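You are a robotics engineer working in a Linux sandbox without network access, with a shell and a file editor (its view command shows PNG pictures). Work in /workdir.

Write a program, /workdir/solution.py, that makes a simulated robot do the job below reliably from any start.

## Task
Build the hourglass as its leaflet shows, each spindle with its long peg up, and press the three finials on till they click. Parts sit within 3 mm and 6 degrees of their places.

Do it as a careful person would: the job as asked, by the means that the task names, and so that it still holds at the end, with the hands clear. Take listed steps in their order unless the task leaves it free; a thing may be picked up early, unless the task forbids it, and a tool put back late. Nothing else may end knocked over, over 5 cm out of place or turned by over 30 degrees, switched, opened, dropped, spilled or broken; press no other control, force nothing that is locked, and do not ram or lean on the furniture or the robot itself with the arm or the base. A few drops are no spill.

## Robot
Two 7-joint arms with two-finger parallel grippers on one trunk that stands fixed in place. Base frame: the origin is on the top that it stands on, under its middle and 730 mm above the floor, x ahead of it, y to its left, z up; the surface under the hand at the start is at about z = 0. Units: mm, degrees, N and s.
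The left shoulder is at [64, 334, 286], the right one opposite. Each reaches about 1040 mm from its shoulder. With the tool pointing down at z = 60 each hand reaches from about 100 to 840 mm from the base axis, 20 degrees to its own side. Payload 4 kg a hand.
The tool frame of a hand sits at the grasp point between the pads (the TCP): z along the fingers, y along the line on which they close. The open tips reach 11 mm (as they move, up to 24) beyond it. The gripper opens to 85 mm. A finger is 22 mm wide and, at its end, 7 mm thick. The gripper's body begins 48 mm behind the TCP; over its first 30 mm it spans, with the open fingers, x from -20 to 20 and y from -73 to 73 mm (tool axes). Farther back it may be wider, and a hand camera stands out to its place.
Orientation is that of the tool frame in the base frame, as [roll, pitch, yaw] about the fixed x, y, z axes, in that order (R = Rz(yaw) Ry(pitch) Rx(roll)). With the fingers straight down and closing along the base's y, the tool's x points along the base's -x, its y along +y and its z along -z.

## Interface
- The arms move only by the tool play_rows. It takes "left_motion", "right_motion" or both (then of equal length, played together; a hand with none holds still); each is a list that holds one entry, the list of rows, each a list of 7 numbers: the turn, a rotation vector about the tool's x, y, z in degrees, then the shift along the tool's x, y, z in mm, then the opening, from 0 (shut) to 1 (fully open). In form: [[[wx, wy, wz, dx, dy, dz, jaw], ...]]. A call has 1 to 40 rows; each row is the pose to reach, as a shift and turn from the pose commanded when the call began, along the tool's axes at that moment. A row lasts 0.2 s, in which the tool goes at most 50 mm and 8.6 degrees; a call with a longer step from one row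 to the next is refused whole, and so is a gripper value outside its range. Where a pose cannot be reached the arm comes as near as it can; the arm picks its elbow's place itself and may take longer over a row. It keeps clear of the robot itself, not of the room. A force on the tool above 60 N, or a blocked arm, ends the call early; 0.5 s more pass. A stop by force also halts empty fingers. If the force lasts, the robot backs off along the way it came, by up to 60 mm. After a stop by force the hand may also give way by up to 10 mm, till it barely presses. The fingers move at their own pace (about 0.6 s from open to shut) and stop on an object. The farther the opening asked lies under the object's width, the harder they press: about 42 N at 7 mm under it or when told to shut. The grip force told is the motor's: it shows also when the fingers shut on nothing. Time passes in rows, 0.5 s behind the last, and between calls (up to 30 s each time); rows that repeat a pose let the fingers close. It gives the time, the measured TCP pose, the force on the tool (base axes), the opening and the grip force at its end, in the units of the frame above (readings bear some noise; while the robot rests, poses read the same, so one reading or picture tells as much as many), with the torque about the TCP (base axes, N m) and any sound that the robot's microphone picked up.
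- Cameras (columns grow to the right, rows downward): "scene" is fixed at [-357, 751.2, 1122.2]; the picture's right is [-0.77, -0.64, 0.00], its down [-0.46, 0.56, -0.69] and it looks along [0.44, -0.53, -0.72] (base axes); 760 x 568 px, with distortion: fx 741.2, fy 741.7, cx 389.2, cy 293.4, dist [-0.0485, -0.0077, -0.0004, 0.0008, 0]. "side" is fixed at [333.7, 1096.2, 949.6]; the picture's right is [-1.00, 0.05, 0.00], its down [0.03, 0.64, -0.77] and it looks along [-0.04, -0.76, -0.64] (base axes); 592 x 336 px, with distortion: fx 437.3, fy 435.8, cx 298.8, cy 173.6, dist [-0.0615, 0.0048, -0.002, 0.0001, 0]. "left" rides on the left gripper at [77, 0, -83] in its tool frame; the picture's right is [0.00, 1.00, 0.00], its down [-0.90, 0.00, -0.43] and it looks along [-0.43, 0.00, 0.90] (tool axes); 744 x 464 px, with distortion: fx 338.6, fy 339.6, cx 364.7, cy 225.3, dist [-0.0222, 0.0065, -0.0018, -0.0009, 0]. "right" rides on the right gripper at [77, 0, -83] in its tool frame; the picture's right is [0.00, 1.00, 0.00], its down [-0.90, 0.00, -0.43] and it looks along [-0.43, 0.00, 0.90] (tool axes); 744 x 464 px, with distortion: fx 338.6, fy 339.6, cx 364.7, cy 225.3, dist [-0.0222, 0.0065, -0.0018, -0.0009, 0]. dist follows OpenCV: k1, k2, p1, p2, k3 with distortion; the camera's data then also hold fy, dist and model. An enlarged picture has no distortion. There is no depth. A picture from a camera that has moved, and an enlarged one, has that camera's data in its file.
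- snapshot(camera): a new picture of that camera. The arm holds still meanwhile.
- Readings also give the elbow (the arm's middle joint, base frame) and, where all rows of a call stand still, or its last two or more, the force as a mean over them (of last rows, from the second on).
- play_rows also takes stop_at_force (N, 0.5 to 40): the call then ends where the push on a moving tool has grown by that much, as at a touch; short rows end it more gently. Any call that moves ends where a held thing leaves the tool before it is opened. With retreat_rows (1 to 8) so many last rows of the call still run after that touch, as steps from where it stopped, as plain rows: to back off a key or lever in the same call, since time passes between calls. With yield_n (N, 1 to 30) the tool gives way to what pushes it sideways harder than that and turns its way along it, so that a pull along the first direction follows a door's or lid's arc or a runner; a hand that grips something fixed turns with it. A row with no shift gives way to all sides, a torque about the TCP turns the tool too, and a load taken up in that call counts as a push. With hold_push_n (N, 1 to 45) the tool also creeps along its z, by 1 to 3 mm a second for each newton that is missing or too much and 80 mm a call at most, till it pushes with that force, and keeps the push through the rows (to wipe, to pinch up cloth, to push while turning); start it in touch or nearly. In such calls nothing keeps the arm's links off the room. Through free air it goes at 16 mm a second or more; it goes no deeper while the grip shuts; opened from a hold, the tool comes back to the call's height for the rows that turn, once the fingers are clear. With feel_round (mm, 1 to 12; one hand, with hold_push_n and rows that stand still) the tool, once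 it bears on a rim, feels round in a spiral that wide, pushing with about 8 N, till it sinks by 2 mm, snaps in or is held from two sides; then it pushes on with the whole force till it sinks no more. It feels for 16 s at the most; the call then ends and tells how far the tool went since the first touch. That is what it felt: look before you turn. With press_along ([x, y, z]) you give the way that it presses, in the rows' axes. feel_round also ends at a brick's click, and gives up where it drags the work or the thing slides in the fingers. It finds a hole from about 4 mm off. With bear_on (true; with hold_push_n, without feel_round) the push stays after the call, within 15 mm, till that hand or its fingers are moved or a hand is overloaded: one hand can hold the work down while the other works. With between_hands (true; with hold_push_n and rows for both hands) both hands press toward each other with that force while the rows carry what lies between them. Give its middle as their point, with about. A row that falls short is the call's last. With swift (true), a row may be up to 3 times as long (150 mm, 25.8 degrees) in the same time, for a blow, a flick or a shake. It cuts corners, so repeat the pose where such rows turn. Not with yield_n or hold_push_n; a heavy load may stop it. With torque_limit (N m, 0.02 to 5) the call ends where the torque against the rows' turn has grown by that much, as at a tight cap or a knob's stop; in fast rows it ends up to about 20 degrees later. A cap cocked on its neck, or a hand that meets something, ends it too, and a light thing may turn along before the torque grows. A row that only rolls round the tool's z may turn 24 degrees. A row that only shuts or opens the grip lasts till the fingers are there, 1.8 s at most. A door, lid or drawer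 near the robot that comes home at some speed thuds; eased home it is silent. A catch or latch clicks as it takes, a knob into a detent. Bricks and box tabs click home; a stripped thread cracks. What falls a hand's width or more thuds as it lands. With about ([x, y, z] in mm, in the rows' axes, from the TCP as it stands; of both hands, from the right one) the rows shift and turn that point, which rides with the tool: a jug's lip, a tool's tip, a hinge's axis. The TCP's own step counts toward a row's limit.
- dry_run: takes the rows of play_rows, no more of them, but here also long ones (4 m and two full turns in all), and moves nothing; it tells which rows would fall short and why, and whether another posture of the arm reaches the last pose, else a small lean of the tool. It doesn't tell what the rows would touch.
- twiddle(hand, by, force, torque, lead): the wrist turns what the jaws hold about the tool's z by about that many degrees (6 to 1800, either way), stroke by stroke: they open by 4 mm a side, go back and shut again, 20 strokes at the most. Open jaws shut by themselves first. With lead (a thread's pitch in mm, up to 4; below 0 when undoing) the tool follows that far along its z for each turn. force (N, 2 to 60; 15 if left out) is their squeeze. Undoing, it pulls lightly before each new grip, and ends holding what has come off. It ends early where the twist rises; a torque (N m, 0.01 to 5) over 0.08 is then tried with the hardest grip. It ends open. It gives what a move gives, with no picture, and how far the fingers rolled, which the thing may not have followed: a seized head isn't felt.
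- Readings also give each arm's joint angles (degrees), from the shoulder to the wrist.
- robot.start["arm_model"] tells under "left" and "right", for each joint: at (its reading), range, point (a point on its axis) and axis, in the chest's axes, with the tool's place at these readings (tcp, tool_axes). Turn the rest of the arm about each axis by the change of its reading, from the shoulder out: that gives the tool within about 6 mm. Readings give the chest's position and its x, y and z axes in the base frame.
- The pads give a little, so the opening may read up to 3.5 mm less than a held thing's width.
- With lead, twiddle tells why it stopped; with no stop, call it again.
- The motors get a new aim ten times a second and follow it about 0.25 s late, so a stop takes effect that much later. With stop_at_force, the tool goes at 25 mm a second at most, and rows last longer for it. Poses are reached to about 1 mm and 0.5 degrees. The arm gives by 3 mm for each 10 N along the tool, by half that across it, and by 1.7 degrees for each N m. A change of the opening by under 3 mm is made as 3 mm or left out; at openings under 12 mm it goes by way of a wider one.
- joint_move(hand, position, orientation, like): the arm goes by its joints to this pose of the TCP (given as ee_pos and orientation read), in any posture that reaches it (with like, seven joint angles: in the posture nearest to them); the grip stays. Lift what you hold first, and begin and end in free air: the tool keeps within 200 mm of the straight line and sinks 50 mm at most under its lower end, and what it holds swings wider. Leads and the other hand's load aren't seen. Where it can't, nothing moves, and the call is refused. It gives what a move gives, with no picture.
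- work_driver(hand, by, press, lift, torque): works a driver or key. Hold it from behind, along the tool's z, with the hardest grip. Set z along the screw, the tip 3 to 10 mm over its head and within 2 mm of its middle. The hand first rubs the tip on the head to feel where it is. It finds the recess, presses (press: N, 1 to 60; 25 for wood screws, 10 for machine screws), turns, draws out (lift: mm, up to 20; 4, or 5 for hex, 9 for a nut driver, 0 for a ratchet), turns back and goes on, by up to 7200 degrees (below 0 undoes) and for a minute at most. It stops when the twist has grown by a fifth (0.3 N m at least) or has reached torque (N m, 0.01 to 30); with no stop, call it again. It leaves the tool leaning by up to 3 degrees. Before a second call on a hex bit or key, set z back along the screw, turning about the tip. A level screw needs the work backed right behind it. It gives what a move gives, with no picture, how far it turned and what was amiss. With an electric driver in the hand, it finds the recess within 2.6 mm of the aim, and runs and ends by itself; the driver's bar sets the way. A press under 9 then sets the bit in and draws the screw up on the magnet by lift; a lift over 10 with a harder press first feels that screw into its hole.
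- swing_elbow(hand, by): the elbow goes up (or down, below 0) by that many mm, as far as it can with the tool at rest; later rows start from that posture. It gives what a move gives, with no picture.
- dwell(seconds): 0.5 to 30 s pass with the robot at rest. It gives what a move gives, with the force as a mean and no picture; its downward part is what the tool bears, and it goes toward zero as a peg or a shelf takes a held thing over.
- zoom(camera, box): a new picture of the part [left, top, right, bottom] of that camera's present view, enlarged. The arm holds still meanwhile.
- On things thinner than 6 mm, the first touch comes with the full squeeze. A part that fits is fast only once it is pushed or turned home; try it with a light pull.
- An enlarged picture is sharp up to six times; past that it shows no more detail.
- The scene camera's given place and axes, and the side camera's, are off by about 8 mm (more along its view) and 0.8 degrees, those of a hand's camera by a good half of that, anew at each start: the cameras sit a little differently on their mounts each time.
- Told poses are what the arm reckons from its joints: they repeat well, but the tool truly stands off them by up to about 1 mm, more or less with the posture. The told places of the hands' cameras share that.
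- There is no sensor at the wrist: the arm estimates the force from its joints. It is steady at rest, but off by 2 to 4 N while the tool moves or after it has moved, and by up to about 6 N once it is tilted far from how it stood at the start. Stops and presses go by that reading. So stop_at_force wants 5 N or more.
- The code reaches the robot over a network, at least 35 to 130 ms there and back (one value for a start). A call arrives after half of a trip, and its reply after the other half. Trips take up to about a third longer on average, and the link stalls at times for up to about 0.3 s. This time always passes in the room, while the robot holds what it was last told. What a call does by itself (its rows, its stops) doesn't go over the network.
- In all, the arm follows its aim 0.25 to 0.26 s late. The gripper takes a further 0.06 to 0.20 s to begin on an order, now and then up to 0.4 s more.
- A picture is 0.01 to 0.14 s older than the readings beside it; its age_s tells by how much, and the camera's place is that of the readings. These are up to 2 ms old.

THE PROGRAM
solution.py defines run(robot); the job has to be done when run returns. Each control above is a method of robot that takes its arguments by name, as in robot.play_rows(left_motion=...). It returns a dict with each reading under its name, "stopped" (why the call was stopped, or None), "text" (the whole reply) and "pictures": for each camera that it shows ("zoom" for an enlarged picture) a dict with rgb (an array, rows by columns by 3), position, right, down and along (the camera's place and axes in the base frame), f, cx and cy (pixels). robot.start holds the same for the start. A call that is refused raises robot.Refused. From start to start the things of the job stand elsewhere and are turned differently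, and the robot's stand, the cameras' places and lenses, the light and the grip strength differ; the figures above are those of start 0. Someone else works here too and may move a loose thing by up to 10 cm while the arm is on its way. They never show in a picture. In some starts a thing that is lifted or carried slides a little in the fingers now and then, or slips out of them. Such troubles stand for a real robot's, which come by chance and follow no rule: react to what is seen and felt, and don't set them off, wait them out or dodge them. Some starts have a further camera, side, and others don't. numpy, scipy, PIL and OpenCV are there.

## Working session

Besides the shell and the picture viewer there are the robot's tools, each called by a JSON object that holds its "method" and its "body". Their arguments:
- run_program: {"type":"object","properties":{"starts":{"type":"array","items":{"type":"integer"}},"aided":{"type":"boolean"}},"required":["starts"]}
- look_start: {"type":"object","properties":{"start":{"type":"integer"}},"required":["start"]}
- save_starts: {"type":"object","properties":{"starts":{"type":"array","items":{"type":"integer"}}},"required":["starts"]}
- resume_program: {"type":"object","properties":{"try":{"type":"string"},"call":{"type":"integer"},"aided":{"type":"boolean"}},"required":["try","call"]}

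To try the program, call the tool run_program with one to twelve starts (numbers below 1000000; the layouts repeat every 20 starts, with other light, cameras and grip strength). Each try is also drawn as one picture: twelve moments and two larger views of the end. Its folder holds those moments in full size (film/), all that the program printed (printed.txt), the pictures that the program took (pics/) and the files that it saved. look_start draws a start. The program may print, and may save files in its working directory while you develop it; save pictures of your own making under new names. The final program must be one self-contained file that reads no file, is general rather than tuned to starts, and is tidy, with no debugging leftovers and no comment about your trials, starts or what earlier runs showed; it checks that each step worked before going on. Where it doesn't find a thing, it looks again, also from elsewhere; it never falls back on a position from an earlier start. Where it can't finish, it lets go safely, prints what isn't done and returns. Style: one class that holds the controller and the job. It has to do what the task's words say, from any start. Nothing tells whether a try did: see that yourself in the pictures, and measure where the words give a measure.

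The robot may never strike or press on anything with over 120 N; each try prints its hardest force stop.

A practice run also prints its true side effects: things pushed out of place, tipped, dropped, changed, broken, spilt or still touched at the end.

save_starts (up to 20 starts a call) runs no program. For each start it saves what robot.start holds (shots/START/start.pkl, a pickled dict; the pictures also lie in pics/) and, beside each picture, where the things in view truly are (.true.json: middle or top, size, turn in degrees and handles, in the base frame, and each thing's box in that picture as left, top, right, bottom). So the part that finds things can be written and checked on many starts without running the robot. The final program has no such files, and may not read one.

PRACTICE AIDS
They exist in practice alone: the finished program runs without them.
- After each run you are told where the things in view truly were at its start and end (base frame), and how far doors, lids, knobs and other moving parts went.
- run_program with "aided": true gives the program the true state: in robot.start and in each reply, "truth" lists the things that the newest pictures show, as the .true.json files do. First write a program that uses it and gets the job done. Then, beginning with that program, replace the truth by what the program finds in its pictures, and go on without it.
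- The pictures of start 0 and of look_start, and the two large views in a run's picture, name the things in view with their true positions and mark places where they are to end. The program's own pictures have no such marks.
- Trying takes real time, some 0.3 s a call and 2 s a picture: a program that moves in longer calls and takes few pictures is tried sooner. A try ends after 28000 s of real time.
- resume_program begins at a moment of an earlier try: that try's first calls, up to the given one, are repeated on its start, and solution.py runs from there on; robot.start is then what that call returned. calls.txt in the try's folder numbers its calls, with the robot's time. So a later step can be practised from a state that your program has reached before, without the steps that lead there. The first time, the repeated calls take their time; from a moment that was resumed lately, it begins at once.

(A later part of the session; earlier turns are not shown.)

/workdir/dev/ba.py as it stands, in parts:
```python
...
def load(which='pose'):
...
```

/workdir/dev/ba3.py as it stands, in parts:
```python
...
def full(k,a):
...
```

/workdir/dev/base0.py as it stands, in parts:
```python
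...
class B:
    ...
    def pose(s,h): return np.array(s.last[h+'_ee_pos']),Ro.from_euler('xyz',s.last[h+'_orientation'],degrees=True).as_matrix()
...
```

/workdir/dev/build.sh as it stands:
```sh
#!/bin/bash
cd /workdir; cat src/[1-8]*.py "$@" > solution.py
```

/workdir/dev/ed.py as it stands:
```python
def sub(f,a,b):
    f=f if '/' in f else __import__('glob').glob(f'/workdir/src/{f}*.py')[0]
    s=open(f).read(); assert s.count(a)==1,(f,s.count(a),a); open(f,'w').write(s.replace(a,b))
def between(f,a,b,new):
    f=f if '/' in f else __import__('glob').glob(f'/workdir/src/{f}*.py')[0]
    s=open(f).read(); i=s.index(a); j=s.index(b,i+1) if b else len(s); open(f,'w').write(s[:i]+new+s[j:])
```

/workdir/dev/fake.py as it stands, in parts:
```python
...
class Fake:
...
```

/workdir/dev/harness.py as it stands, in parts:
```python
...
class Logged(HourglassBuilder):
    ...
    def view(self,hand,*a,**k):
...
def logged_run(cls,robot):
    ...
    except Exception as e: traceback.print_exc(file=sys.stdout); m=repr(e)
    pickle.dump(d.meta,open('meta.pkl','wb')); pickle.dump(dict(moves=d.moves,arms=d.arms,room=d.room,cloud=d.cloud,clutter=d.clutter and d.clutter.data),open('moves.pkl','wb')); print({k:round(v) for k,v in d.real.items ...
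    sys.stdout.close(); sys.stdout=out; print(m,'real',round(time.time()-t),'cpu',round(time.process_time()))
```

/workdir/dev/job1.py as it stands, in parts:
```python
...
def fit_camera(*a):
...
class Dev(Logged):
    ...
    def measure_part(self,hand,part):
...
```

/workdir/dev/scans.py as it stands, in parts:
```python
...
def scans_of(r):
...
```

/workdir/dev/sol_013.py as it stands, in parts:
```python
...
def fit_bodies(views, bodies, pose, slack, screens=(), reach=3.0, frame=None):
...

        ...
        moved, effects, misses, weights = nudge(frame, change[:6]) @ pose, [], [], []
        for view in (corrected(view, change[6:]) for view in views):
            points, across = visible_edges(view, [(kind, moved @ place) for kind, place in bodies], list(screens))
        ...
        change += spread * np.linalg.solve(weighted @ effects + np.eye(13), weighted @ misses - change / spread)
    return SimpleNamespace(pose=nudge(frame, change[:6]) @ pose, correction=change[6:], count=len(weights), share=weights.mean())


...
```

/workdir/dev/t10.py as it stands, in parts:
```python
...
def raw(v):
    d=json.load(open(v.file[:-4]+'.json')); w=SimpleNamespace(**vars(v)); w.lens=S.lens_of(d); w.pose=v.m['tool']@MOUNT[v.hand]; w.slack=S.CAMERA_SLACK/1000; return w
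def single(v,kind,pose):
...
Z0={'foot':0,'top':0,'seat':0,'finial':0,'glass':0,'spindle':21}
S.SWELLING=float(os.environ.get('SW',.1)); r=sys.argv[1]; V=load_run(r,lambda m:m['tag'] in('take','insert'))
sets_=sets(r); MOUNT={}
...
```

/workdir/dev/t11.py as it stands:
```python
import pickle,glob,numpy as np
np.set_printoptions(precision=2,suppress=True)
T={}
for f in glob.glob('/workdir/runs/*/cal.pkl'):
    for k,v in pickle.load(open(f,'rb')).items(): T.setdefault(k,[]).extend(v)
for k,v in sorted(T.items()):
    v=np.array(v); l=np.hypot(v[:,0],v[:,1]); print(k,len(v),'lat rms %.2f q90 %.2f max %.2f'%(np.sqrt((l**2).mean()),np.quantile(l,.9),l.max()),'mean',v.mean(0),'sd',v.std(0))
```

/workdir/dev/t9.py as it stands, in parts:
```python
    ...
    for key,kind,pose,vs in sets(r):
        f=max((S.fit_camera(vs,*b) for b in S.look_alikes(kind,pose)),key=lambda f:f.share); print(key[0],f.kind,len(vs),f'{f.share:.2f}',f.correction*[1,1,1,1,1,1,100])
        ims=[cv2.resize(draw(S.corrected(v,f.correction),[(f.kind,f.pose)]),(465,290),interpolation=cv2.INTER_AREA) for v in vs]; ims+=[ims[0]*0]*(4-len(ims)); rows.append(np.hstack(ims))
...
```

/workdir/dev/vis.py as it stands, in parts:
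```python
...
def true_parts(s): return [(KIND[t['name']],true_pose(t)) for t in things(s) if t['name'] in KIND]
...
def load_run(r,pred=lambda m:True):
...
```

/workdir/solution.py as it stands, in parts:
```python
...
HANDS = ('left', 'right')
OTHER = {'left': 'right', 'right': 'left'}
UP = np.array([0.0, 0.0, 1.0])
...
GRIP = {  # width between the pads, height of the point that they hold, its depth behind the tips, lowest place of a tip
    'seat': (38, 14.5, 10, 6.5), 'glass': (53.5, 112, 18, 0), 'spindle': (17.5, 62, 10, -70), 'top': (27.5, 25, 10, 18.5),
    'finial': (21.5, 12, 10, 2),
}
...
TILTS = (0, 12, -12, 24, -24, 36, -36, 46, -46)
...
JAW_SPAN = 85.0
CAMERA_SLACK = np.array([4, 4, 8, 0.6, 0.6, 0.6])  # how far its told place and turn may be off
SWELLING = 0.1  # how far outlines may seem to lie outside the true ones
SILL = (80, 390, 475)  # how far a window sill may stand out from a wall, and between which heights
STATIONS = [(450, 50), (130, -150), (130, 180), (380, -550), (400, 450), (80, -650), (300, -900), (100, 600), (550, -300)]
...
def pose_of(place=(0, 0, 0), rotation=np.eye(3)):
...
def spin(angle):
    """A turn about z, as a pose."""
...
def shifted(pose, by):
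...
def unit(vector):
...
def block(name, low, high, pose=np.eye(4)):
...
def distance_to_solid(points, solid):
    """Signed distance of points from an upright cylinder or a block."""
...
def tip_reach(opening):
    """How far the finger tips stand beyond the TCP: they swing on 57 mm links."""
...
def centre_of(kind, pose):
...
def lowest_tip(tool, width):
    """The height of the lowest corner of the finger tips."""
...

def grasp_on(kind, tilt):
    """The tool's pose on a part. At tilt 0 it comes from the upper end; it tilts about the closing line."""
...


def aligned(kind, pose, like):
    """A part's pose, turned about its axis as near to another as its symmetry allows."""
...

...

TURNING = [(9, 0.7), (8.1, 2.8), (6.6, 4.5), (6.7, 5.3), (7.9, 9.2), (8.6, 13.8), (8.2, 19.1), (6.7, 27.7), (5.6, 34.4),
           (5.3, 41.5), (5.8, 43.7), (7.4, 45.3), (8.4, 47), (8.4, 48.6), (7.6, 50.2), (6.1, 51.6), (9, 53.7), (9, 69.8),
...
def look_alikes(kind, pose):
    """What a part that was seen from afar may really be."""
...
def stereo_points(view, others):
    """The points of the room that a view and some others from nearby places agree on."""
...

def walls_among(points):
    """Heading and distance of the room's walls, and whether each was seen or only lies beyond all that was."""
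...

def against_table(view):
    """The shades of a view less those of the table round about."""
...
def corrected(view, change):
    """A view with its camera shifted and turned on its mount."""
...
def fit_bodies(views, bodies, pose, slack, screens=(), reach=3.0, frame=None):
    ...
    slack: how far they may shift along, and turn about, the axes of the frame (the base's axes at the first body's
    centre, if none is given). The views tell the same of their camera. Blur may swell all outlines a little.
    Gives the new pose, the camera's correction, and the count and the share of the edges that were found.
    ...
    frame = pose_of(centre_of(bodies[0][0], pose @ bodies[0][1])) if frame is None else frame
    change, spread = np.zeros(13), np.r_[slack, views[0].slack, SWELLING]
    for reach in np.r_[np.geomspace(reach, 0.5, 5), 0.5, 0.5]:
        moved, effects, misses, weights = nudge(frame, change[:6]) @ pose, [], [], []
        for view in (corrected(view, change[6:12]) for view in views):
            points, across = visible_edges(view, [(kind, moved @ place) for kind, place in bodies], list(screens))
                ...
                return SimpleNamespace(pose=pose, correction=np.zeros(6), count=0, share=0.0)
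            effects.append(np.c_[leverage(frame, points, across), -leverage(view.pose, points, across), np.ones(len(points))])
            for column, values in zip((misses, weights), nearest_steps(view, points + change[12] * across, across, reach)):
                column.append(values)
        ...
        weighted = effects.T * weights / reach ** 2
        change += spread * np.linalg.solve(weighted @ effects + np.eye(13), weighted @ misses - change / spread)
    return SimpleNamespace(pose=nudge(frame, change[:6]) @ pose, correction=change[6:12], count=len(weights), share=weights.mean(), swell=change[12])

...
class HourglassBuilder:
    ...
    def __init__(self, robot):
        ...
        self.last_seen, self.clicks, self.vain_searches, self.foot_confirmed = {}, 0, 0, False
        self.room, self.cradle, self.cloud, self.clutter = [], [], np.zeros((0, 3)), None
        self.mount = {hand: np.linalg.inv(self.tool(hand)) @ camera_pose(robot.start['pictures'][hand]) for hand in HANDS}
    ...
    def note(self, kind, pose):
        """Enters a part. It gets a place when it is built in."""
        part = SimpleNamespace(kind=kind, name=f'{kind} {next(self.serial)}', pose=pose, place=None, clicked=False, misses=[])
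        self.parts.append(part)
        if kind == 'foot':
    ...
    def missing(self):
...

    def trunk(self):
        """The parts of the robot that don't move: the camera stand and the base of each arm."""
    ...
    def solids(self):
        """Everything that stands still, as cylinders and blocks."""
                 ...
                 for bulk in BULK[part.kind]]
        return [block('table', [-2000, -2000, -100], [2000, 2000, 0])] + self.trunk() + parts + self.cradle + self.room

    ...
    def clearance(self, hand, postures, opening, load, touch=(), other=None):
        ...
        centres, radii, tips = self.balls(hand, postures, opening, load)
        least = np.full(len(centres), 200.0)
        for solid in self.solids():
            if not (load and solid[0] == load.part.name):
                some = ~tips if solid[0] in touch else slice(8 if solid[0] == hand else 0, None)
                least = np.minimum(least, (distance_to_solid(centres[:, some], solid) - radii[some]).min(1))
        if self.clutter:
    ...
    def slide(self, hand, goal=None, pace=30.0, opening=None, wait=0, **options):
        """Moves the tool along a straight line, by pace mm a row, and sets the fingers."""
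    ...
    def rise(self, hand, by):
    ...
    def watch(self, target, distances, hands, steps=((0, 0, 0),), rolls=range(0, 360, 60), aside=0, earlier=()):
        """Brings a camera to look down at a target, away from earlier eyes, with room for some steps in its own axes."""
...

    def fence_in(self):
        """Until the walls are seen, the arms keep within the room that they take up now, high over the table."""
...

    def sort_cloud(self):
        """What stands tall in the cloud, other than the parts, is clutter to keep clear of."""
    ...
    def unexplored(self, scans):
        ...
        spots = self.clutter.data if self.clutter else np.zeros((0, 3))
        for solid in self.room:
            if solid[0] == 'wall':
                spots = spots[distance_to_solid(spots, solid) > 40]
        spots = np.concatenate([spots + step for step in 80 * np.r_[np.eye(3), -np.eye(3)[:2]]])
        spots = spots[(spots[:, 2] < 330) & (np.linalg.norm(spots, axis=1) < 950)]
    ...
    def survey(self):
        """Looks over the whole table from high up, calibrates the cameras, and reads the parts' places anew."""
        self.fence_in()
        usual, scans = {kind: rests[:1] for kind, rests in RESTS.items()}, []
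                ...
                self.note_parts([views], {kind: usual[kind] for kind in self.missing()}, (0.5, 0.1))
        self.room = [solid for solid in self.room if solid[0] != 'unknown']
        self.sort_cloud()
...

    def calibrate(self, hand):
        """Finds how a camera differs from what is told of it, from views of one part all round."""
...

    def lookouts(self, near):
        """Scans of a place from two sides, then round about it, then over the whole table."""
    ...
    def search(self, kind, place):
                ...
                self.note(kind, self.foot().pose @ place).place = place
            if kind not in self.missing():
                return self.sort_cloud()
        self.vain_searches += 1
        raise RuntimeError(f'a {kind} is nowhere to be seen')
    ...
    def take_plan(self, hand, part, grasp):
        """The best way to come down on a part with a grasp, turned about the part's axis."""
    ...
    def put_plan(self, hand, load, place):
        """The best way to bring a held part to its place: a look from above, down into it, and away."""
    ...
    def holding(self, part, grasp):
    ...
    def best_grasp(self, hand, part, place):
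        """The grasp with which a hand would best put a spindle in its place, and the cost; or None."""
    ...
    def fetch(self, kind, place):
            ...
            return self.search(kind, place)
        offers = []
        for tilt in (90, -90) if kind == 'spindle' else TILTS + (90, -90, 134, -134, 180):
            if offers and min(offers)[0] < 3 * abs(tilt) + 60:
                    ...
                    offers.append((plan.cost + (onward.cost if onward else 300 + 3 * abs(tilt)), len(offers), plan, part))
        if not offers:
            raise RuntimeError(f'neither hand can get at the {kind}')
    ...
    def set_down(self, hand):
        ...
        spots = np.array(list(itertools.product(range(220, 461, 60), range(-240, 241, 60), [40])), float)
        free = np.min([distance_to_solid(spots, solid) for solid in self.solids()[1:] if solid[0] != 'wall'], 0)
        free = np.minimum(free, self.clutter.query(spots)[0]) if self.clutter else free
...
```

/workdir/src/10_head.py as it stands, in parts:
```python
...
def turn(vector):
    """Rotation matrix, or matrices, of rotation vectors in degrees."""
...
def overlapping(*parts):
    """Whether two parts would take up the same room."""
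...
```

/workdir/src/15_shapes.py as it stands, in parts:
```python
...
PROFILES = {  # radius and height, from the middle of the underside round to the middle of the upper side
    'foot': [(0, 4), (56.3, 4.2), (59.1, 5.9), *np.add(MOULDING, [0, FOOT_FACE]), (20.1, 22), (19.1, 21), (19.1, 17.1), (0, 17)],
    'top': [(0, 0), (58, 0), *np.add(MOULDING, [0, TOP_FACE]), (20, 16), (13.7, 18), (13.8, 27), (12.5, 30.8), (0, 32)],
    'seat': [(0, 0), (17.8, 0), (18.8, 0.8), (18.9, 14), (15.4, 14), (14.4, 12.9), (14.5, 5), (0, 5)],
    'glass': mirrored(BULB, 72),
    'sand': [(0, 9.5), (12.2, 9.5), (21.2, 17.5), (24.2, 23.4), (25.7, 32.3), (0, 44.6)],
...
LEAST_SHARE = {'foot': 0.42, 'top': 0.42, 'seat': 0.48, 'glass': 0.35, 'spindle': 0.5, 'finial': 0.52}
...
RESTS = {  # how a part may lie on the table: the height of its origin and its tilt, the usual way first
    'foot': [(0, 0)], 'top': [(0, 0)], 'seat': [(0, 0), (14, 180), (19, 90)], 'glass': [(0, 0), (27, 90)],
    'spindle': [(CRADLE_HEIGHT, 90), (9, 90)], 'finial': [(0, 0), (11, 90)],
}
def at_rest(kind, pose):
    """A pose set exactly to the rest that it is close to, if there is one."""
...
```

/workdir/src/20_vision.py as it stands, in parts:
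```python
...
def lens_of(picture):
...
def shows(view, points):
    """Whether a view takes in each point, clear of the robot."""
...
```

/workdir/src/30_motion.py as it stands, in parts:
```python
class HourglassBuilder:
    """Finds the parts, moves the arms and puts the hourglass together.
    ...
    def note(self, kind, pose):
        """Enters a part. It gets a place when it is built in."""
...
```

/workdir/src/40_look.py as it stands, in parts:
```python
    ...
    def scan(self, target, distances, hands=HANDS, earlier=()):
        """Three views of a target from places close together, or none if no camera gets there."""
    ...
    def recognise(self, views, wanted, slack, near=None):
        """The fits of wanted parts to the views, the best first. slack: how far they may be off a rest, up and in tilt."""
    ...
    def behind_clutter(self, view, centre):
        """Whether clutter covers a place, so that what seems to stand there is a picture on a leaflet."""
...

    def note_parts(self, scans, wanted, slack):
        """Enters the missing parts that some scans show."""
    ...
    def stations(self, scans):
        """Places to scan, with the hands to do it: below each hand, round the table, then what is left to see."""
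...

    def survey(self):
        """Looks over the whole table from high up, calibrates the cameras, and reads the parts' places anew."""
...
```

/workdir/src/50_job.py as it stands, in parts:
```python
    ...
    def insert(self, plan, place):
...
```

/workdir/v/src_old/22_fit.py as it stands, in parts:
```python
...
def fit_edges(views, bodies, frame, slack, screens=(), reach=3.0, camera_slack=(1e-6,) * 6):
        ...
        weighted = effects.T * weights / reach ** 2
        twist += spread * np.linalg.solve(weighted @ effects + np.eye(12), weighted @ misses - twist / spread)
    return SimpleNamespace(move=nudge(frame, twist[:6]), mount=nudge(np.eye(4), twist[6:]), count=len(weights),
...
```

View /workdir/v/a.png

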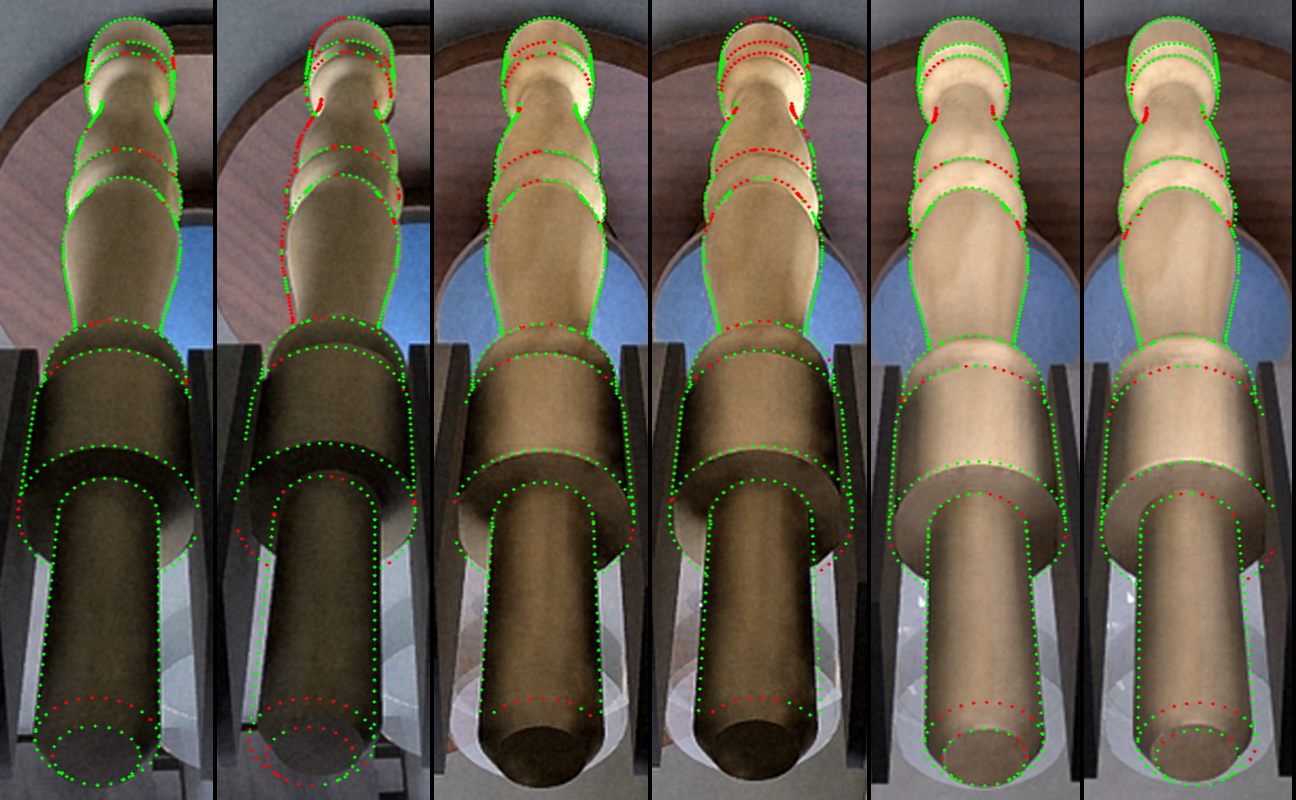

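```bash
cd /workdir && python - <<'EOF'
s=open('/workdir/dev/t10.py').read()
s=s.replace("w.lens=S.lens_of(d);","w.lens=S.lens_of(d)@np.diag([FF,FF,1]);")
s=s.replace("S.SWELLING=float","FF=float(os.environ.get('FF',1)); S.PROFILES['spindle']=[(a*float(os.environ.get('SC',1)),b) for a,b in S.PROFILES['spindle']]; S.SWELLING=float")
open('/workdir/dev/t10.py','w').write(s)
EOF
export OMP_NUM_THREADS=1
for e in "SW=0.001 SC=0.99" "SW=0.001 FF=1.005" "SW=0.001 FF=1.01"; do echo $e; ls -d runs/012_start* runs/013_start{2,8} | env $e xargs -P2 -n1 python dev/t10.py | awk '{s+=$4} END{print s/NR}'; python dev/t11.py | grep "diff\|rel\|take"; done; grep -c feel runs/012*/calls.txt
```

```text
SW=0.001 SC=0.99
0.7825
('diff', 'finial') 12 lat rms 1.03 q90 1.56 max 1.94 mean [-0.33  0.01 -0.87] sd [0.66 0.72 0.57]
('diff', 'glass') 13 lat rms 0.78 q90 1.19 max 1.71 mean [ 0.06  0.13 -1.29] sd [0.4  0.66 0.3 ]
('diff', 'seat') 16 lat rms 0.81 q90 1.37 max 1.63 mean [-0.24 -0.24  0.17] sd [0.62 0.39 1.13]
('diff', 'spindle') 29 lat rms 1.40 q90 1.79 max 2.07 mean [-1.1   0.29 -1.8 ] sd [0.39 0.72 0.49]
('diff', 'top') 4 lat rms 1.30 q90 1.44 max 1.44 mean [ 0.48  0.21 -1.17] sd [0.34 1.14 0.96]
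('rel', 'old') 74 lat rms 1.13 q90 1.65 max 2.07 mean [-0.5  0.1 -1.1] sd [0.72 0.71 1.02]
('take', 'old') 60 lat rms 0.86 q90 1.24 max 1.53 mean [-0.03 -0.12 -2.4 ] sd [0.61 0.59 6.41]
SW=0.001 FF=1.005
0.786875
('diff', 'finial') 12 lat rms 1.09 q90 1.61 max 1.73 mean [-0.2   0.07 -0.55] sd [0.77 0.74 0.54]
('diff', 'glass') 13 lat rms 0.77 q90 1.12 max 1.86 mean [ 0.07  0.15 -0.74] sd [0.41 0.64 0.26]
('diff', 'seat') 16 lat rms 0.70 q90 1.15 max 1.55 mean [-0.17 -0.19  0.5 ] sd [0.55 0.35 1.13]
('diff', 'spindle') 29 lat rms 1.48 q90 1.84 max 2.16 mean [-1.2   0.23 -1.55] sd [0.36 0.74 0.48]
('diff', 'top') 4 lat rms 1.32 q90 1.62 max 1.67 mean [ 0.63  0.43 -0.7 ] sd [0.36 1.01 0.79]
('rel', 'old') 74 lat rms 1.16 q90 1.68 max 2.16 mean [-0.49  0.11 -0.76] sd [0.78 0.7  1.03]
('take', 'old') 60 lat rms 0.86 q90 1.26 max 1.39 mean [-0.   -0.12 -2.36] sd [0.61 0.59 6.41]
SW=0.001 FF=1.01
0.784375
('diff', 'finial') 12 lat rms 1.18 q90 1.66 max 1.90 mean [-0.07  0.16 -0.26] sd [0.84 0.81 0.49]
('diff', 'glass') 13 lat rms 0.83 q90 1.24 max 2.16 mean [ 0.08  0.18 -0.19] sd [0.44 0.68 0.35]
('diff', 'seat') 16 lat rms 0.78 q90 1.43 max 1.49 mean [-0.06 -0.17  0.64] sd [0.68 0.35 1.14]
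('diff', 'spindle') 29 lat rms 1.34 q90 1.69 max 2.22 mean [-0.96  0.21 -0.92] sd [0.39 0.82 0.56]
('diff', 'top') 4 lat rms 1.46 q90 1.90 max 2.01 mean [ 0.79  0.66 -0.22] sd [0.36 0.96 0.7 ]
('rel', 'old') 74 lat rms 1.14 q90 1.65 max 2.22 mean [-0.34  0.14 -0.31] sd [0.77 0.75 0.91]
('take', 'old') 60 lat rms 0.87 q90 1.24 max 1.55 mean [ 0.03 -0.12 -2.27] sd [0.61 0.6  6.42]
runs/012_start1/calls.txt:0
runs/012_start11/calls.txt:0
runs/012_start13/calls.txt:0
runs/012_start14/calls.txt:0
runs/012_start4/calls.txt:0
runs/012_start8/calls.txt:0
```

```bash
cd /workdir && grep -h -A3 'HOSTS spindle' runs/01[123]*/log.txt >/dev/null; python - <<'EOF'
import glob,re
for f in sorted(glob.glob('/workdir/runs/01[123]*/log.txt')):
    L=open(f).read().split('\n'); kind=None; out=[]
    for i,l in enumerate(L):
        if l.startswith('> '): kind=None
        m=re.match(r'   LOAD (\w+)',l)
        if m: kind=m[1]
        if 'lowered' in l and kind: 
            v=[float(x) for x in re.findall(r'-?\d+\.\d*',l)]; out.append(f"{kind[:2]} {(v[0]**2+v[1]**2)**.5:.1f}/{v[2]:.1f}")
    print(f[14:-8],' '.join(out))
EOF
```

```text
011_start0 se 0.5/-0.9 gl 0.6/-0.8 sp 0.3/-3.6 sp 0.1/-3.1 sp 0.2/-2.5 to 0.8/-0.7 fi 0.7/0.3 fi 0.7/0.6
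012_start1 se 0.1/-1.0 gl 0.2/-1.9 sp 1.3/-2.2 sp 0.9/-2.2 sp 0.6/8.6 sp 1.2/-2.4 to 1.0/-2.1 fi 0.5/0.7 fi 0.4/0.1 fi 0.2/1.0
012_start11 se 0.6/-0.8 gl 0.3/-1.1 sp 0.2/-3.4
012_start13 se 0.4/-0.9 gl 0.5/-1.2 sp 0.5/-2.2 sp 0.7/-2.5 sp 0.3/-2.2 to 0.7/-1.9 fi 1.1/-0.8 fi 0.7/1.6 fi 0.4/0.6
012_start14 se 0.5/-1.1 gl 0.7/-1.2 sp 0.7/-0.8 sp 0.9/-2.3 sp 0.2/-2.0 to 1.1/1.1 fi 0.7/0.2 fi 0.6/0.5 fi 0.6/0.2
012_start4 se 0.8/-0.7 gl 0.8/-1.1 sp 0.7/-1.9 sp 0.6/-2.7 sp 0.7/-3.3 to 0.9/-0.7 fi 1.1/0.7 fi 1.0/1.1 fi 0.7/-0.0
012_start8 
013_start0 
013_start11 
013_start2 se 0.7/-2.3 gl 0.2/-6.3 gl 0.5/-6.6 gl 0.6/-6.5 gl 0.1/-6.3 gl 0.3/-7.3 gl 0.5/-6.2
013_start3 
013_start5 
013_start8 se 0.3/-1.5 gl 0.5/-1.6 sp 0.1/-3.5 sp 1.1/-2.1
```

```bash
cd /workdir && cat > /tmp/t.py <<'EOF'
import sys; sys.path.insert(0,'/workdir/dev')
from scans import *
TRUE={0:(0,700,800),1:(0,750,850),2:(0,750,800),3:(0,650,850),4:(0,750,900),5:(0,750,1100),8:(45,550,1150),11:(0,750,850),13:(0,750,950),14:(0,750,1250)}
for r in sorted(glob.glob('runs/01[23]_start*')):
    s=int(r.split('start')[1]); h,d,e=TRUE[s]
    for sc in scans_of(r):
        P=sc['P']; P=P[(P[:,2]>-20)&(P[:,2]<380)]; out=(P@S.turn([0,0,h])[:,0]>d+45)|(P@S.turn([0,0,h-90])[:,0]>e+45)
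        dep=(P-sc['eye'][:3,3])@sc['eye'][:3,2]
        if out.sum()>3: print(r,sc['n'],out.sum(),'depth',np.quantile(dep[out],[0,.5,1]),'z',np.quantile(P[out,2],[0,.5,1]),'xy',np.median(P[out,:2],0),'all depth',np.quantile(dep,[.5,.9,.99]))
EOF
python /tmp/t.py
```

```text
runs/012_start13 74 94 depth [843.6  868.69 903.87] z [270. 290. 320.] xy [1680.  310.] all depth [578.   768.67 866.48]
runs/012_start13 81 407 depth [1020.78 1178.03 1293.4 ] z [280. 330. 370.] xy [1760. -350.] all depth [ 708.28  825.02 1236.6 ]
runs/012_start14 80 4 depth [434.49 436.36 438.22] z [370. 370. 370.] xy [855. 205.] all depth [753.69 938.02 998.02]
runs/012_start8 59 74 depth [ 416.13 1029.59 1059.7 ] z [-10.  20. 370.] xy [ 730. -970.] all depth [ 755.84  879.33 1033.69]
runs/012_start8 73 17 depth [612.83 631.52 674.44] z [-10.   0.  10.] xy [ 880. -820.] all depth [548.88 661.02 739.2 ]
runs/013_start8 17 8 depth [523.53 528.93 539.73] z [-10.  20.  30.] xy [ 880. -815.] all depth [463.81 546.56 639.85]
```

```bash
cd /workdir && cat > /tmp/e2.py <<'EOF'
import sys; sys.path.insert(0,'/workdir/dev')
from ed import *
# no swelling, no focal length
sub('22'," Blur may swell all outlines a little.","")
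sub('22',"change, spread = np.zeros(13), np.r_[slack, views[0].slack, SWELLING]","change, spread = np.zeros(12), np.r_[slack, views[0].slack]")
sub('22',"corrected(view, change[6:12]) for","corrected(view, change[6:]) for")
sub('22',", np.ones(len(points))])","])")
sub('22',"points + change[12] * across","points")
sub('22',"np.eye(13)","np.eye(12)")
sub('22',"correction=change[6:12], count=len(weights), share=weights.mean(), swell=change[12])","correction=change[6:], count=len(weights), share=weights.mean())")
sub('10',"\nSWELLING = 0.1  # how far outlines may seem to lie outside the true ones","")
between('15',"TURNING = [","BULB = ","""TURNING = [(8.9, 0.7), (8, 2.8), (6.5, 4.5), (6.6, 5.3), (7.8, 9.2), (8.5, 13.8), (8.1, 19.1), (6.6, 27.7), (5.5, 34.4),
           (5.2, 41.5), (5.7, 43.7), (7.3, 45.3), (8.3, 47), (8.3, 48.6), (7.5, 50.2), (6, 51.6), (8.9, 53.7), (8.9, 69.8),
           (4.9, 69.8)]
""")
# fence
sub('10',"SILL = (80, 390, 475)  # how far a window sill may stand out from a wall, and between which heights",
"""HEADINGS = np.array([[np.cos(angle), np.sin(angle)] for angle in np.radians(range(-123, 124, 3))])  # of possible walls
SILL_DEPTH, SILL_LOW, SILL_HIGH = 80, 390, 475  # how far a window sill may stand out from a wall, and between which heights""")
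between('20',"def walls_among(points):","def against_table(","")
sub('30',"self.room, self.cradle, self.cloud, self.clutter = [], [], np.zeros((0, 3)), None",
"""self.cradle, self.cloud, self.clutter = [], np.zeros((0, 3)), None
        self.ground, self.walls, self.sills = self.room_taken()""")
sub('30',"""    def trunk(self):""",'''    def room_taken(self):
        """The room that the arms are known to have before anything is seen: its floor, and its reach along each heading.

        The reach is given twice: as a whole, and at the height of a window sill.
        """
        centres, radii = (np.concatenate(column) for column in zip(*map(self.arm_now, HANDS)))
        reach = centres[:, :2] @ HEADINGS.T + radii[:, None] + 25
        return 280, reach.max(0), reach[(centres[:, 2] + radii > SILL_LOW) & (centres[:, 2] - radii < SILL_HIGH)].max(0)

    def distance_to_walls(self, points):
        reach, heights = points[..., :2] @ HEADINGS.T, points[..., 2]
        beside, over = (self.sills - reach).min(-1), np.maximum(SILL_LOW - heights, heights - SILL_HIGH)
        return np.minimum((self.walls - reach).min(-1), np.hypot(np.maximum(beside, 0), np.maximum(over, 0)))

    def trunk(self):''')
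sub('30',"return [block('table', [-2000, -2000, -100], [2000, 2000, 0])] + self.trunk() + parts + self.cradle + self.room",
"return [block('table', [-2000, -2000, -100], [2000, 2000, self.ground])] + self.trunk() + parts + self.cradle")
sub('30',"least = np.full(len(centres), 200.0)","least = (self.distance_to_walls(centres) - radii).min(1)")
sub('40',"""        for solid in self.solids():
            if solid[0] not in ('table', 'unknown', 'wall'):
                clear &= distance_to_solid(ways, solid).min(1) > 5
""","""        for solid in self.solids()[1:]:
            clear &= distance_to_solid(ways, solid).min(1) > 5
""")
between('40',"    def fence_in(self):","    def sort_cloud(self):",'''    def draw_back(self):
        """Takes the hands a little back and up, into the room that is known to be free."""
        for hand in HANDS:
            tool = self.tool(hand)
            self.slide(hand, shifted(tool, np.r_[-60 * unit(tool[:2, 3]), 20]), opening=JAW_SPAN)
            self.rise(hand, max(self.ground + 50 - tool[2, 3], 0))

    def map_room(self, views):
        """Adds what a scan shows to the cloud of things round about. No wall can stand nearer than what is seen."""
        points = 10 * np.unique(np.round(stereo_points(views[1], views[::2]) / 10), axis=0)
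        centres, radii = views[1].balls
        keep = (points[:, 2] > -20) & ((np.linalg.norm(points[:, None] - centres, axis=2) - radii).min(1) > 30)
        for solid in self.trunk():
            keep &= distance_to_solid(points, solid) > 50
        self.cloud = np.unique(np.r_[self.cloud, points[keep]], axis=0)
        indoors = keep & (points[:, 2] < SILL_LOW) & (np.linalg.norm(points[:, :2] - views[1].pose[:2, 3], axis=1) < 800)
        if len(spots := np.unique(points[indoors, :2], axis=0)) > 20:
            reach = np.sort(spots @ HEADINGS.T, axis=0)[-20] - 15
            self.walls, self.sills = np.maximum(self.walls, reach), np.maximum(self.sills, reach - SILL_DEPTH)
        self.sort_cloud()

''')
sub('40',"""        for solid in self.room:
            if solid[0] == 'wall':
                spots = spots[distance_to_solid(spots, solid) > 40]
""","""        spots = spots[self.distance_to_walls(spots) > 40]
""")
sub('40',"self.fence_in()","self.draw_back()")
sub('40',"self.room = [solid for solid in self.room if solid[0] != 'unknown']","self.ground = 0")
sub('50',"for solid in self.solids()[1:] if solid[0] != 'wall'], 0)","for solid in self.solids()[1:]], 0)")
between('40',"    def calibrate(self, hand):","    def lookouts(",'''    def views_round(self, hand, part):
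        """Enlarged views of a part, each with the camera turned another way."""
        for roll, distance, aside in ((0, 170, 15), (90, 280, -20), (180, 170, -15), (270, 280, 20)):
            if self.watch(centre_of(part.kind, part.pose), (distance, distance + 50), [hand],
                          rolls=(roll - 20, roll, roll + 20), aside=aside):
                self.measure_part(hand, part)
                yield self.view(hand, [(part.kind, part.pose)], 25)

    def calibrate(self, hand):
        """Finds how a camera sits on its mount, from views of one part all round."""
        home, fits = [330, self.arms[hand].shoulder[1] / 2, 0], []
        dislike = {'foot': 0, 'top': 0, 'spindle': 150, 'seat': 300, 'finial': 400, 'glass': 600}
        for part in sorted(self.parts, key=lambda part: np.linalg.norm(part.pose[:3, 3] - home) + dislike[part.kind]):
            with contextlib.suppress(RuntimeError):
                if len(views := list(self.views_round(hand, part))) > 2:
                    fits += [fit_camera(views, *body) for body in look_alikes(part.kind, part.pose)]
            if any(fit.share > 0.68 for fit in fits) or len(fits) > 5:
                break
        if not any(fit.share > 0.55 for fit in fits):
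            raise RuntimeError(f'the {hand} camera cannot be calibrated')
        self.correction[hand] = max(fits, key=lambda fit: fit.share).correction

''')
# grasps
between('10',"def grasp_on(kind, tilt):","def aligned(",'''def grasp_on(kind, tilt, height=None):
    """The tool's pose on a part. At tilt 0 it comes from the upper end; it tilts about the closing line."""
    width, usual, depth, lowest = GRIP[kind]
    rotation = np.diag([1.0, -1, -1]) @ turn([0, tilt, 0])
    tool = pose_of(UP * (height or usual) - rotation[:, 2] * (tip_reach(width) - depth), rotation)
    return shifted(tool, UP * max(lowest - lowest_tip(tool, width), 0)) if abs(tilt) <= 90 and not height else tool


def grasps_on(kind):
    """The grasps to pick a part up with, the plainest first, each with a cost for how far it is from that."""
    if kind == 'spindle':
        return [(cost + 3 * abs(lean), grasp_on(kind, side * (90 + lean), height))
                for height, cost in ((-7.5, 0), (-62, 100), (62, 400)) for lean in (0, 24, -24) for side in (1, -1)]
    return [(2 * abs(tilt), spin(angle) @ grasp_on(kind, tilt)) for tilt in TILTS + (90, -90, 134, -134, 180)
            for angle in (range(0, 120, 15) if kind == 'top' else [0])]


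''')
between('50',"        offers = []\n","        if not offers:",'''        parts, offers = [part for part in parts if part.stray] or parts, []
        for (cost, grasp), hand in itertools.product(grasps_on(kind), HANDS):
            if offers and min(offers)[0] < 2 * cost + 60:
                break
            if plans := [(plan, part) for part in parts if (plan := self.take_plan(hand, part, grasp))]:
                plan, part = min(plans, key=lambda offer: offer[0].cost)
                onward = (self.best_grasp(OTHER[hand], part, place) if kind == 'spindle'
                          else self.put_plan(hand, self.holding(part, grasp), place))
                offers.append((cost + plan.cost + (onward.cost if onward else 300), len(offers), plan, part))
''')
sub('30',"part = SimpleNamespace(kind=kind, name=f'{kind} {next(self.serial)}', pose=pose, place=None, clicked=False, misses=[])",
"part = SimpleNamespace(kind=kind, name=f'{kind} {next(self.serial)}', pose=pose, place=None,\n                               stray=False, clicked=False, misses=[])")
sub('40',"""            if kind not in self.missing():
                return self.sort_cloud()""","""            if kind not in self.missing():
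                self.parts[-1].stray = True
                return self.sort_cloud()""")
EOF
python /tmp/e2.py; sed -i 's/room=d.room/walls=d.walls,sills=d.sills/' dev/harness.py; sed -i "s/f.correction\*\[1,1,1,1,1,1,100\]/f.correction/" dev/job1.py dev/t9.py; dev/build.sh; grep -n "room\b" solution.py
```

```text
202:def joint_room(arm, postures):
209:    ends = np.maximum([25, 15, 25, 12, 25, 15, 25] - joint_room(arm, postures), 0).sum(1)
242:    """Whether two parts would take up the same room."""
476:    """The points of the room that a view and some others from nearby places agree on."""
757:        """The room that the arms are known to have before anything is seen: its floor, and its reach along each heading.
828:        keep = joint_room(arm, postures).min(1) > -5
836:            keep = arrived & (joint_room(arm, postures) > [8, 5, 8, 3, 8, 5, 8]).all(1)
896:            vias = vias[joint_room(arm, vias).min(1) > 6]
947:        self.travel(plan, make_room=False)
949:    def travel(self, plan, make_room=True):
950:        """Brings an arm to the start of a planned stroke; the other arm makes room."""
952:        if make_room and self.in_the_way(plan):
955:        if not way and make_room:
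1026:        """Brings a camera to look down at a target, away from earlier eyes, with room for some steps in its own axes."""
1088:    # ---------------------------------------------------------------------- finding room and parts
1091:        """Takes the hands a little back and up, into the room that is known to be free."""
1097:    def map_room(self, views):
1148:                self.map_room(views)
1413:        self.travel(taking, make_room=False)
```

```bash
cd /workdir && cat > /tmp/e3.py <<'EOF'
import sys; sys.path.insert(0,'/workdir/dev')
from ed import *
between('40',"    def note_parts(self, scans, wanted, slack):","    # ------",'''    def spot_parts(self, views, wanted, slack=(0.5, 0.1)):
        """The fits of wanted parts to a scan, sought in its first view and in its last."""
        return self.recognise(views, wanted, slack) + self.recognise(views[::-1], wanted, slack)

    def note_parts(self, fits):
        """Enters the best of some fits for each part that is missing."""
        for fit in sorted(fits, key=lambda fit: -fit.evidence):
            if fit.kind in self.missing() and not any(overlapping(fit, part) for part in self.parts):
                self.note(fit.kind, at_rest(fit.kind, fit.pose))
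        self.sort_cloud()

''')
sub('40','''        """Adds what a scan shows to the cloud of things round about. No wall can stand nearer than what is seen."""''',
'''        """The points of the room that a scan shows. No wall can stand nearer than they are."""''')
sub('40',"        self.cloud = np.unique(np.r_[self.cloud, points[keep]], axis=0)\n","")
sub('40',"""reach - SILL_DEPTH)
        self.sort_cloud()
""","""reach - SILL_DEPTH)
        return points[keep]
""")
between('40',"    def survey(self):","    def views_round(",'''    def take_stock(self, cloud, fits):
        """Starts the lists of parts and of clutter afresh."""
        self.parts, self.cradle, self.last_seen, self.cloud = [], [], {}, np.unique(cloud, axis=0)
        self.note_parts(fits)

    def survey(self):
        """Looks over the whole table from high up, calibrates the cameras, and reads the parts' places anew."""
        self.draw_back()
        usual, scans, cloud, fits = {kind: rests[:1] for kind, rests in RESTS.items()}, [], self.cloud, []
        for target, hands in self.stations(scans):
            if views := self.scan(target, (480, 580, 680), hands):
                scans.append(views)
                cloud = np.r_[cloud, self.map_room(views)]
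                self.take_stock(cloud, fits)
                fits += self.spot_parts(views, usual)
                self.take_stock(cloud, fits := [fit for fit in fits if not self.behind_clutter(fit)])
        self.ground = 0
        for hand in HANDS:
            self.calibrate(hand)
        self.take_stock(cloud, [fit for views in scans for fit in self.spot_parts(list(map(self.calibrated, views)), usual)])

''')
EOF
cat > dev/t13.py <<'EOF'
# true and false detections in the survey scans
from scans import *
from fake import Fake
r=sys.argv[1]; s=int(r.split('start')[1]); B=S.HourglassBuilder(Fake(S,s%20)); V=load_run(r,lambda m:m['tag']==''); T=true_parts(s%20)
usual={k:v[:1] for k,v in S.RESTS.items()}; out=[]
d=pickle.load(open(r+'/moves.pkl','rb')); clutter=S.cKDTree(d['clutter'])
for k in S.LEAST_SHARE: S.LEAST_SHARE[k]-=.1
for i in range(0,len(V)-2,3):
    vs=V[i:i+3]
    for w in (vs,vs[::-1]):
        B.clutter=None
        for f in B.recognise(w,usual,(.5,.1)):
            c=S.centre_of(f.kind,f.pose); k,p=min(T,key=lambda t:np.linalg.norm(S.centre_of(*t)-c)); e=np.linalg.norm(S.centre_of(k,p)-c); B.clutter=clutter
            lab='true' if k==f.kind and e<30 and (k!='spindle' or p[:3,2]@f.pose[:3,2]>.9) else 'alike' if e<30 else 'leaf' if B.behind_clutter(w[0],c) else 'false'
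            out.append((f.kind,lab,f.share,f.count/3,e,np.linalg.norm(w[0].pose[:3,3]-c),r[5:],i//3,tuple(np.round(c)),tuple(np.round(S.centre_of(k,p)))))
pickle.dump(out,open(r+'/det.pkl','wb'))
EOF
export OMP_NUM_THREADS=1; time (ls -d runs/01[23]_start* | xargs -P2 -n1 python dev/t13.py)
cat > dev/t14.py <<'EOF'
import pickle,glob,numpy as np
np.set_printoptions(precision=2,suppress=True,linewidth=150)
D=[x for f in sorted(glob.glob('/workdir/runs/*/det.pkl')) for x in pickle.load(open(f,'rb'))]
for k in('foot','top','seat','glass','spindle','finial'):
    for lab in('true','alike','leaf','false'):
        v=np.array([x[2:6] for x in D if x[:2]==(k,lab)])
        if len(v): print(k,lab,len(v),'share',np.quantile(v[:,0],[0,.1,.5,.9,1]),'n',np.quantile(v[:,1],[.1,.5,.9]).round())
    best={}
    for x in D:
        if x[:2]==(k,'true'): best[x[6],x[9]]=max(best.get((x[6],x[9]),0),x[2])
    print('   best per part',np.sort(list(best.values()))[:10])
    for x in sorted([x for x in D if x[:2]==(k,'false')],key=lambda x:-x[2])[:4]: print('   F',f'{x[2]:.2f} n {x[3]:.0f} d {x[5]:.0f}',x[6],x[7],[int(a) for a in x[8]])
EOF
python dev/t14.py
```

```text
foot true 89 share [0.32 0.5  0.72 0.78 0.79] n [463. 632. 665.]
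foot alike 80 share [0.34 0.55 0.63 0.7  0.73] n [494. 639. 683.]
foot leaf 60 share [0.32 0.34 0.45 0.6  0.64] n [406. 634. 682.]
foot false 14 share [0.32 0.34 0.49 0.56 0.56] n [216. 452. 611.]
   best per part [0.35 0.65 0.68 0.69 0.74 0.76 0.78 0.78 0.78 0.78]
   F 0.56 n 227 d 690 012_start1 7 [382, -375, 11]
   F 0.56 n 331 d 1361 012_start14 10 [272, -806, 10]
   F 0.55 n 579 d 568 012_start8 4 [253, -205, 11]
   F 0.53 n 452 d 498 013_start8 1 [294, -224, 11]
top true 82 share [0.35 0.67 0.74 0.81 0.83] n [455. 577. 621.]
top alike 93 share [0.32 0.51 0.72 0.77 0.78] n [402. 564. 600.]
top leaf 62 share [0.32 0.34 0.4  0.62 0.66] n [406. 565. 622.]
top false 15 share [0.32 0.34 0.53 0.57 0.58] n [240. 389. 544.]
   best per part [0.73 0.74 0.75 0.76 0.76 0.77 0.77 0.79 0.8  0.82]
   F 0.58 n 389 d 716 013_start2 9 [483, 140, 8]
   F 0.57 n 420 d 478 012_start13 3 [308, -123, 8]
   F 0.57 n 301 d 1352 012_start14 10 [286, -796, 7]
   F 0.56 n 568 d 489 013_start5 1 [241, 99, 8]
seat true 89 share [0.57 0.62 0.68 0.73 0.8 ] n [277. 331. 334.]
seat leaf 24 share [0.38 0.38 0.4  0.46 0.49] n [217. 316. 335.]
seat false 2 share [0.41 0.41 0.41 0.41 0.42] n [302. 306. 311.]
   best per part [0.7  0.7  0.7  0.71 0.71 0.71 0.73 0.74 0.74 0.74]
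   F 0.42 n 301 d 855 012_start11 2 [560, 638, 7]
   F 0.41 n 312 d 1046 012_start14 6 [-189, 904, 7]
glass true 89 share [0.35 0.54 0.61 0.69 0.8 ] n [320. 593. 659.]
glass leaf 43 share [0.27 0.28 0.32 0.36 0.44] n [394. 539. 696.]
glass false 40 share [0.25 0.26 0.3  0.33 0.44] n [216. 427. 682.]
   best per part [0.59 0.6  0.6  0.63 0.67 0.69 0.71 0.73 0.73 0.8 ]
   F 0.44 n 333 d 605 013_start5 3 [429, 191, 72]
   F 0.37 n 304 d 725 012_start1 0 [400, 742, 72]
   F 0.35 n 318 d 726 012_start4 10 [-301, -366, 72]
   F 0.33 n 424 d 963 013_start3 3 [239, 1369, 72]
spindle true 323 share [0.4  0.5  0.79 0.85 0.88] n [482. 664. 696.]
spindle alike 315 share [0.4  0.44 0.51 0.7  0.8 ] n [525. 667. 695.]
spindle leaf 11 share [0.4  0.4  0.42 0.46 0.56] n [482. 594. 647.]
spindle false 40 share [0.4  0.42 0.49 0.57 0.64] n [462. 640. 694.]
   best per part [0.77 0.78 0.78 0.8  0.8  0.81 0.81 0.81 0.82 0.82]
   F 0.64 n 694 d 826 013_start0 8 [369, 206, 21]
   F 0.60 n 683 d 717 013_start0 10 [456, 234, 21]
   F 0.58 n 694 d 850 013_start0 8 [391, 248, 21]
   F 0.58 n 683 d 731 013_start0 10 [481, 272, 21]
finial true 276 share [0.54 0.69 0.77 0.83 0.89] n [142. 160. 163.]
finial alike 8 share [0.46 0.47 0.52 0.59 0.62] n [144. 158. 166.]
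finial leaf 133 share [0.42 0.43 0.47 0.54 0.61] n [149. 160. 163.]
finial false 24 share [0.42 0.5  0.72 0.83 0.87] n [147. 156. 163.]
   best per part [0.77 0.77 0.77 0.77 0.78 0.78 0.78 0.79 0.79 0.79]
   F 0.87 n 149 d 613 013_start5 3 [572, 289, 12]
   F 0.85 n 148 d 627 013_start5 3 [571, 288, 12]
   F 0.83 n 163 d 592 012_start4 3 [243, 267, 12]
   F 0.83 n 163 d 637 012_start4 3 [243, 267, 12]
real	9m18.752s
user	17m14.848s
sys	0m3.428s
```

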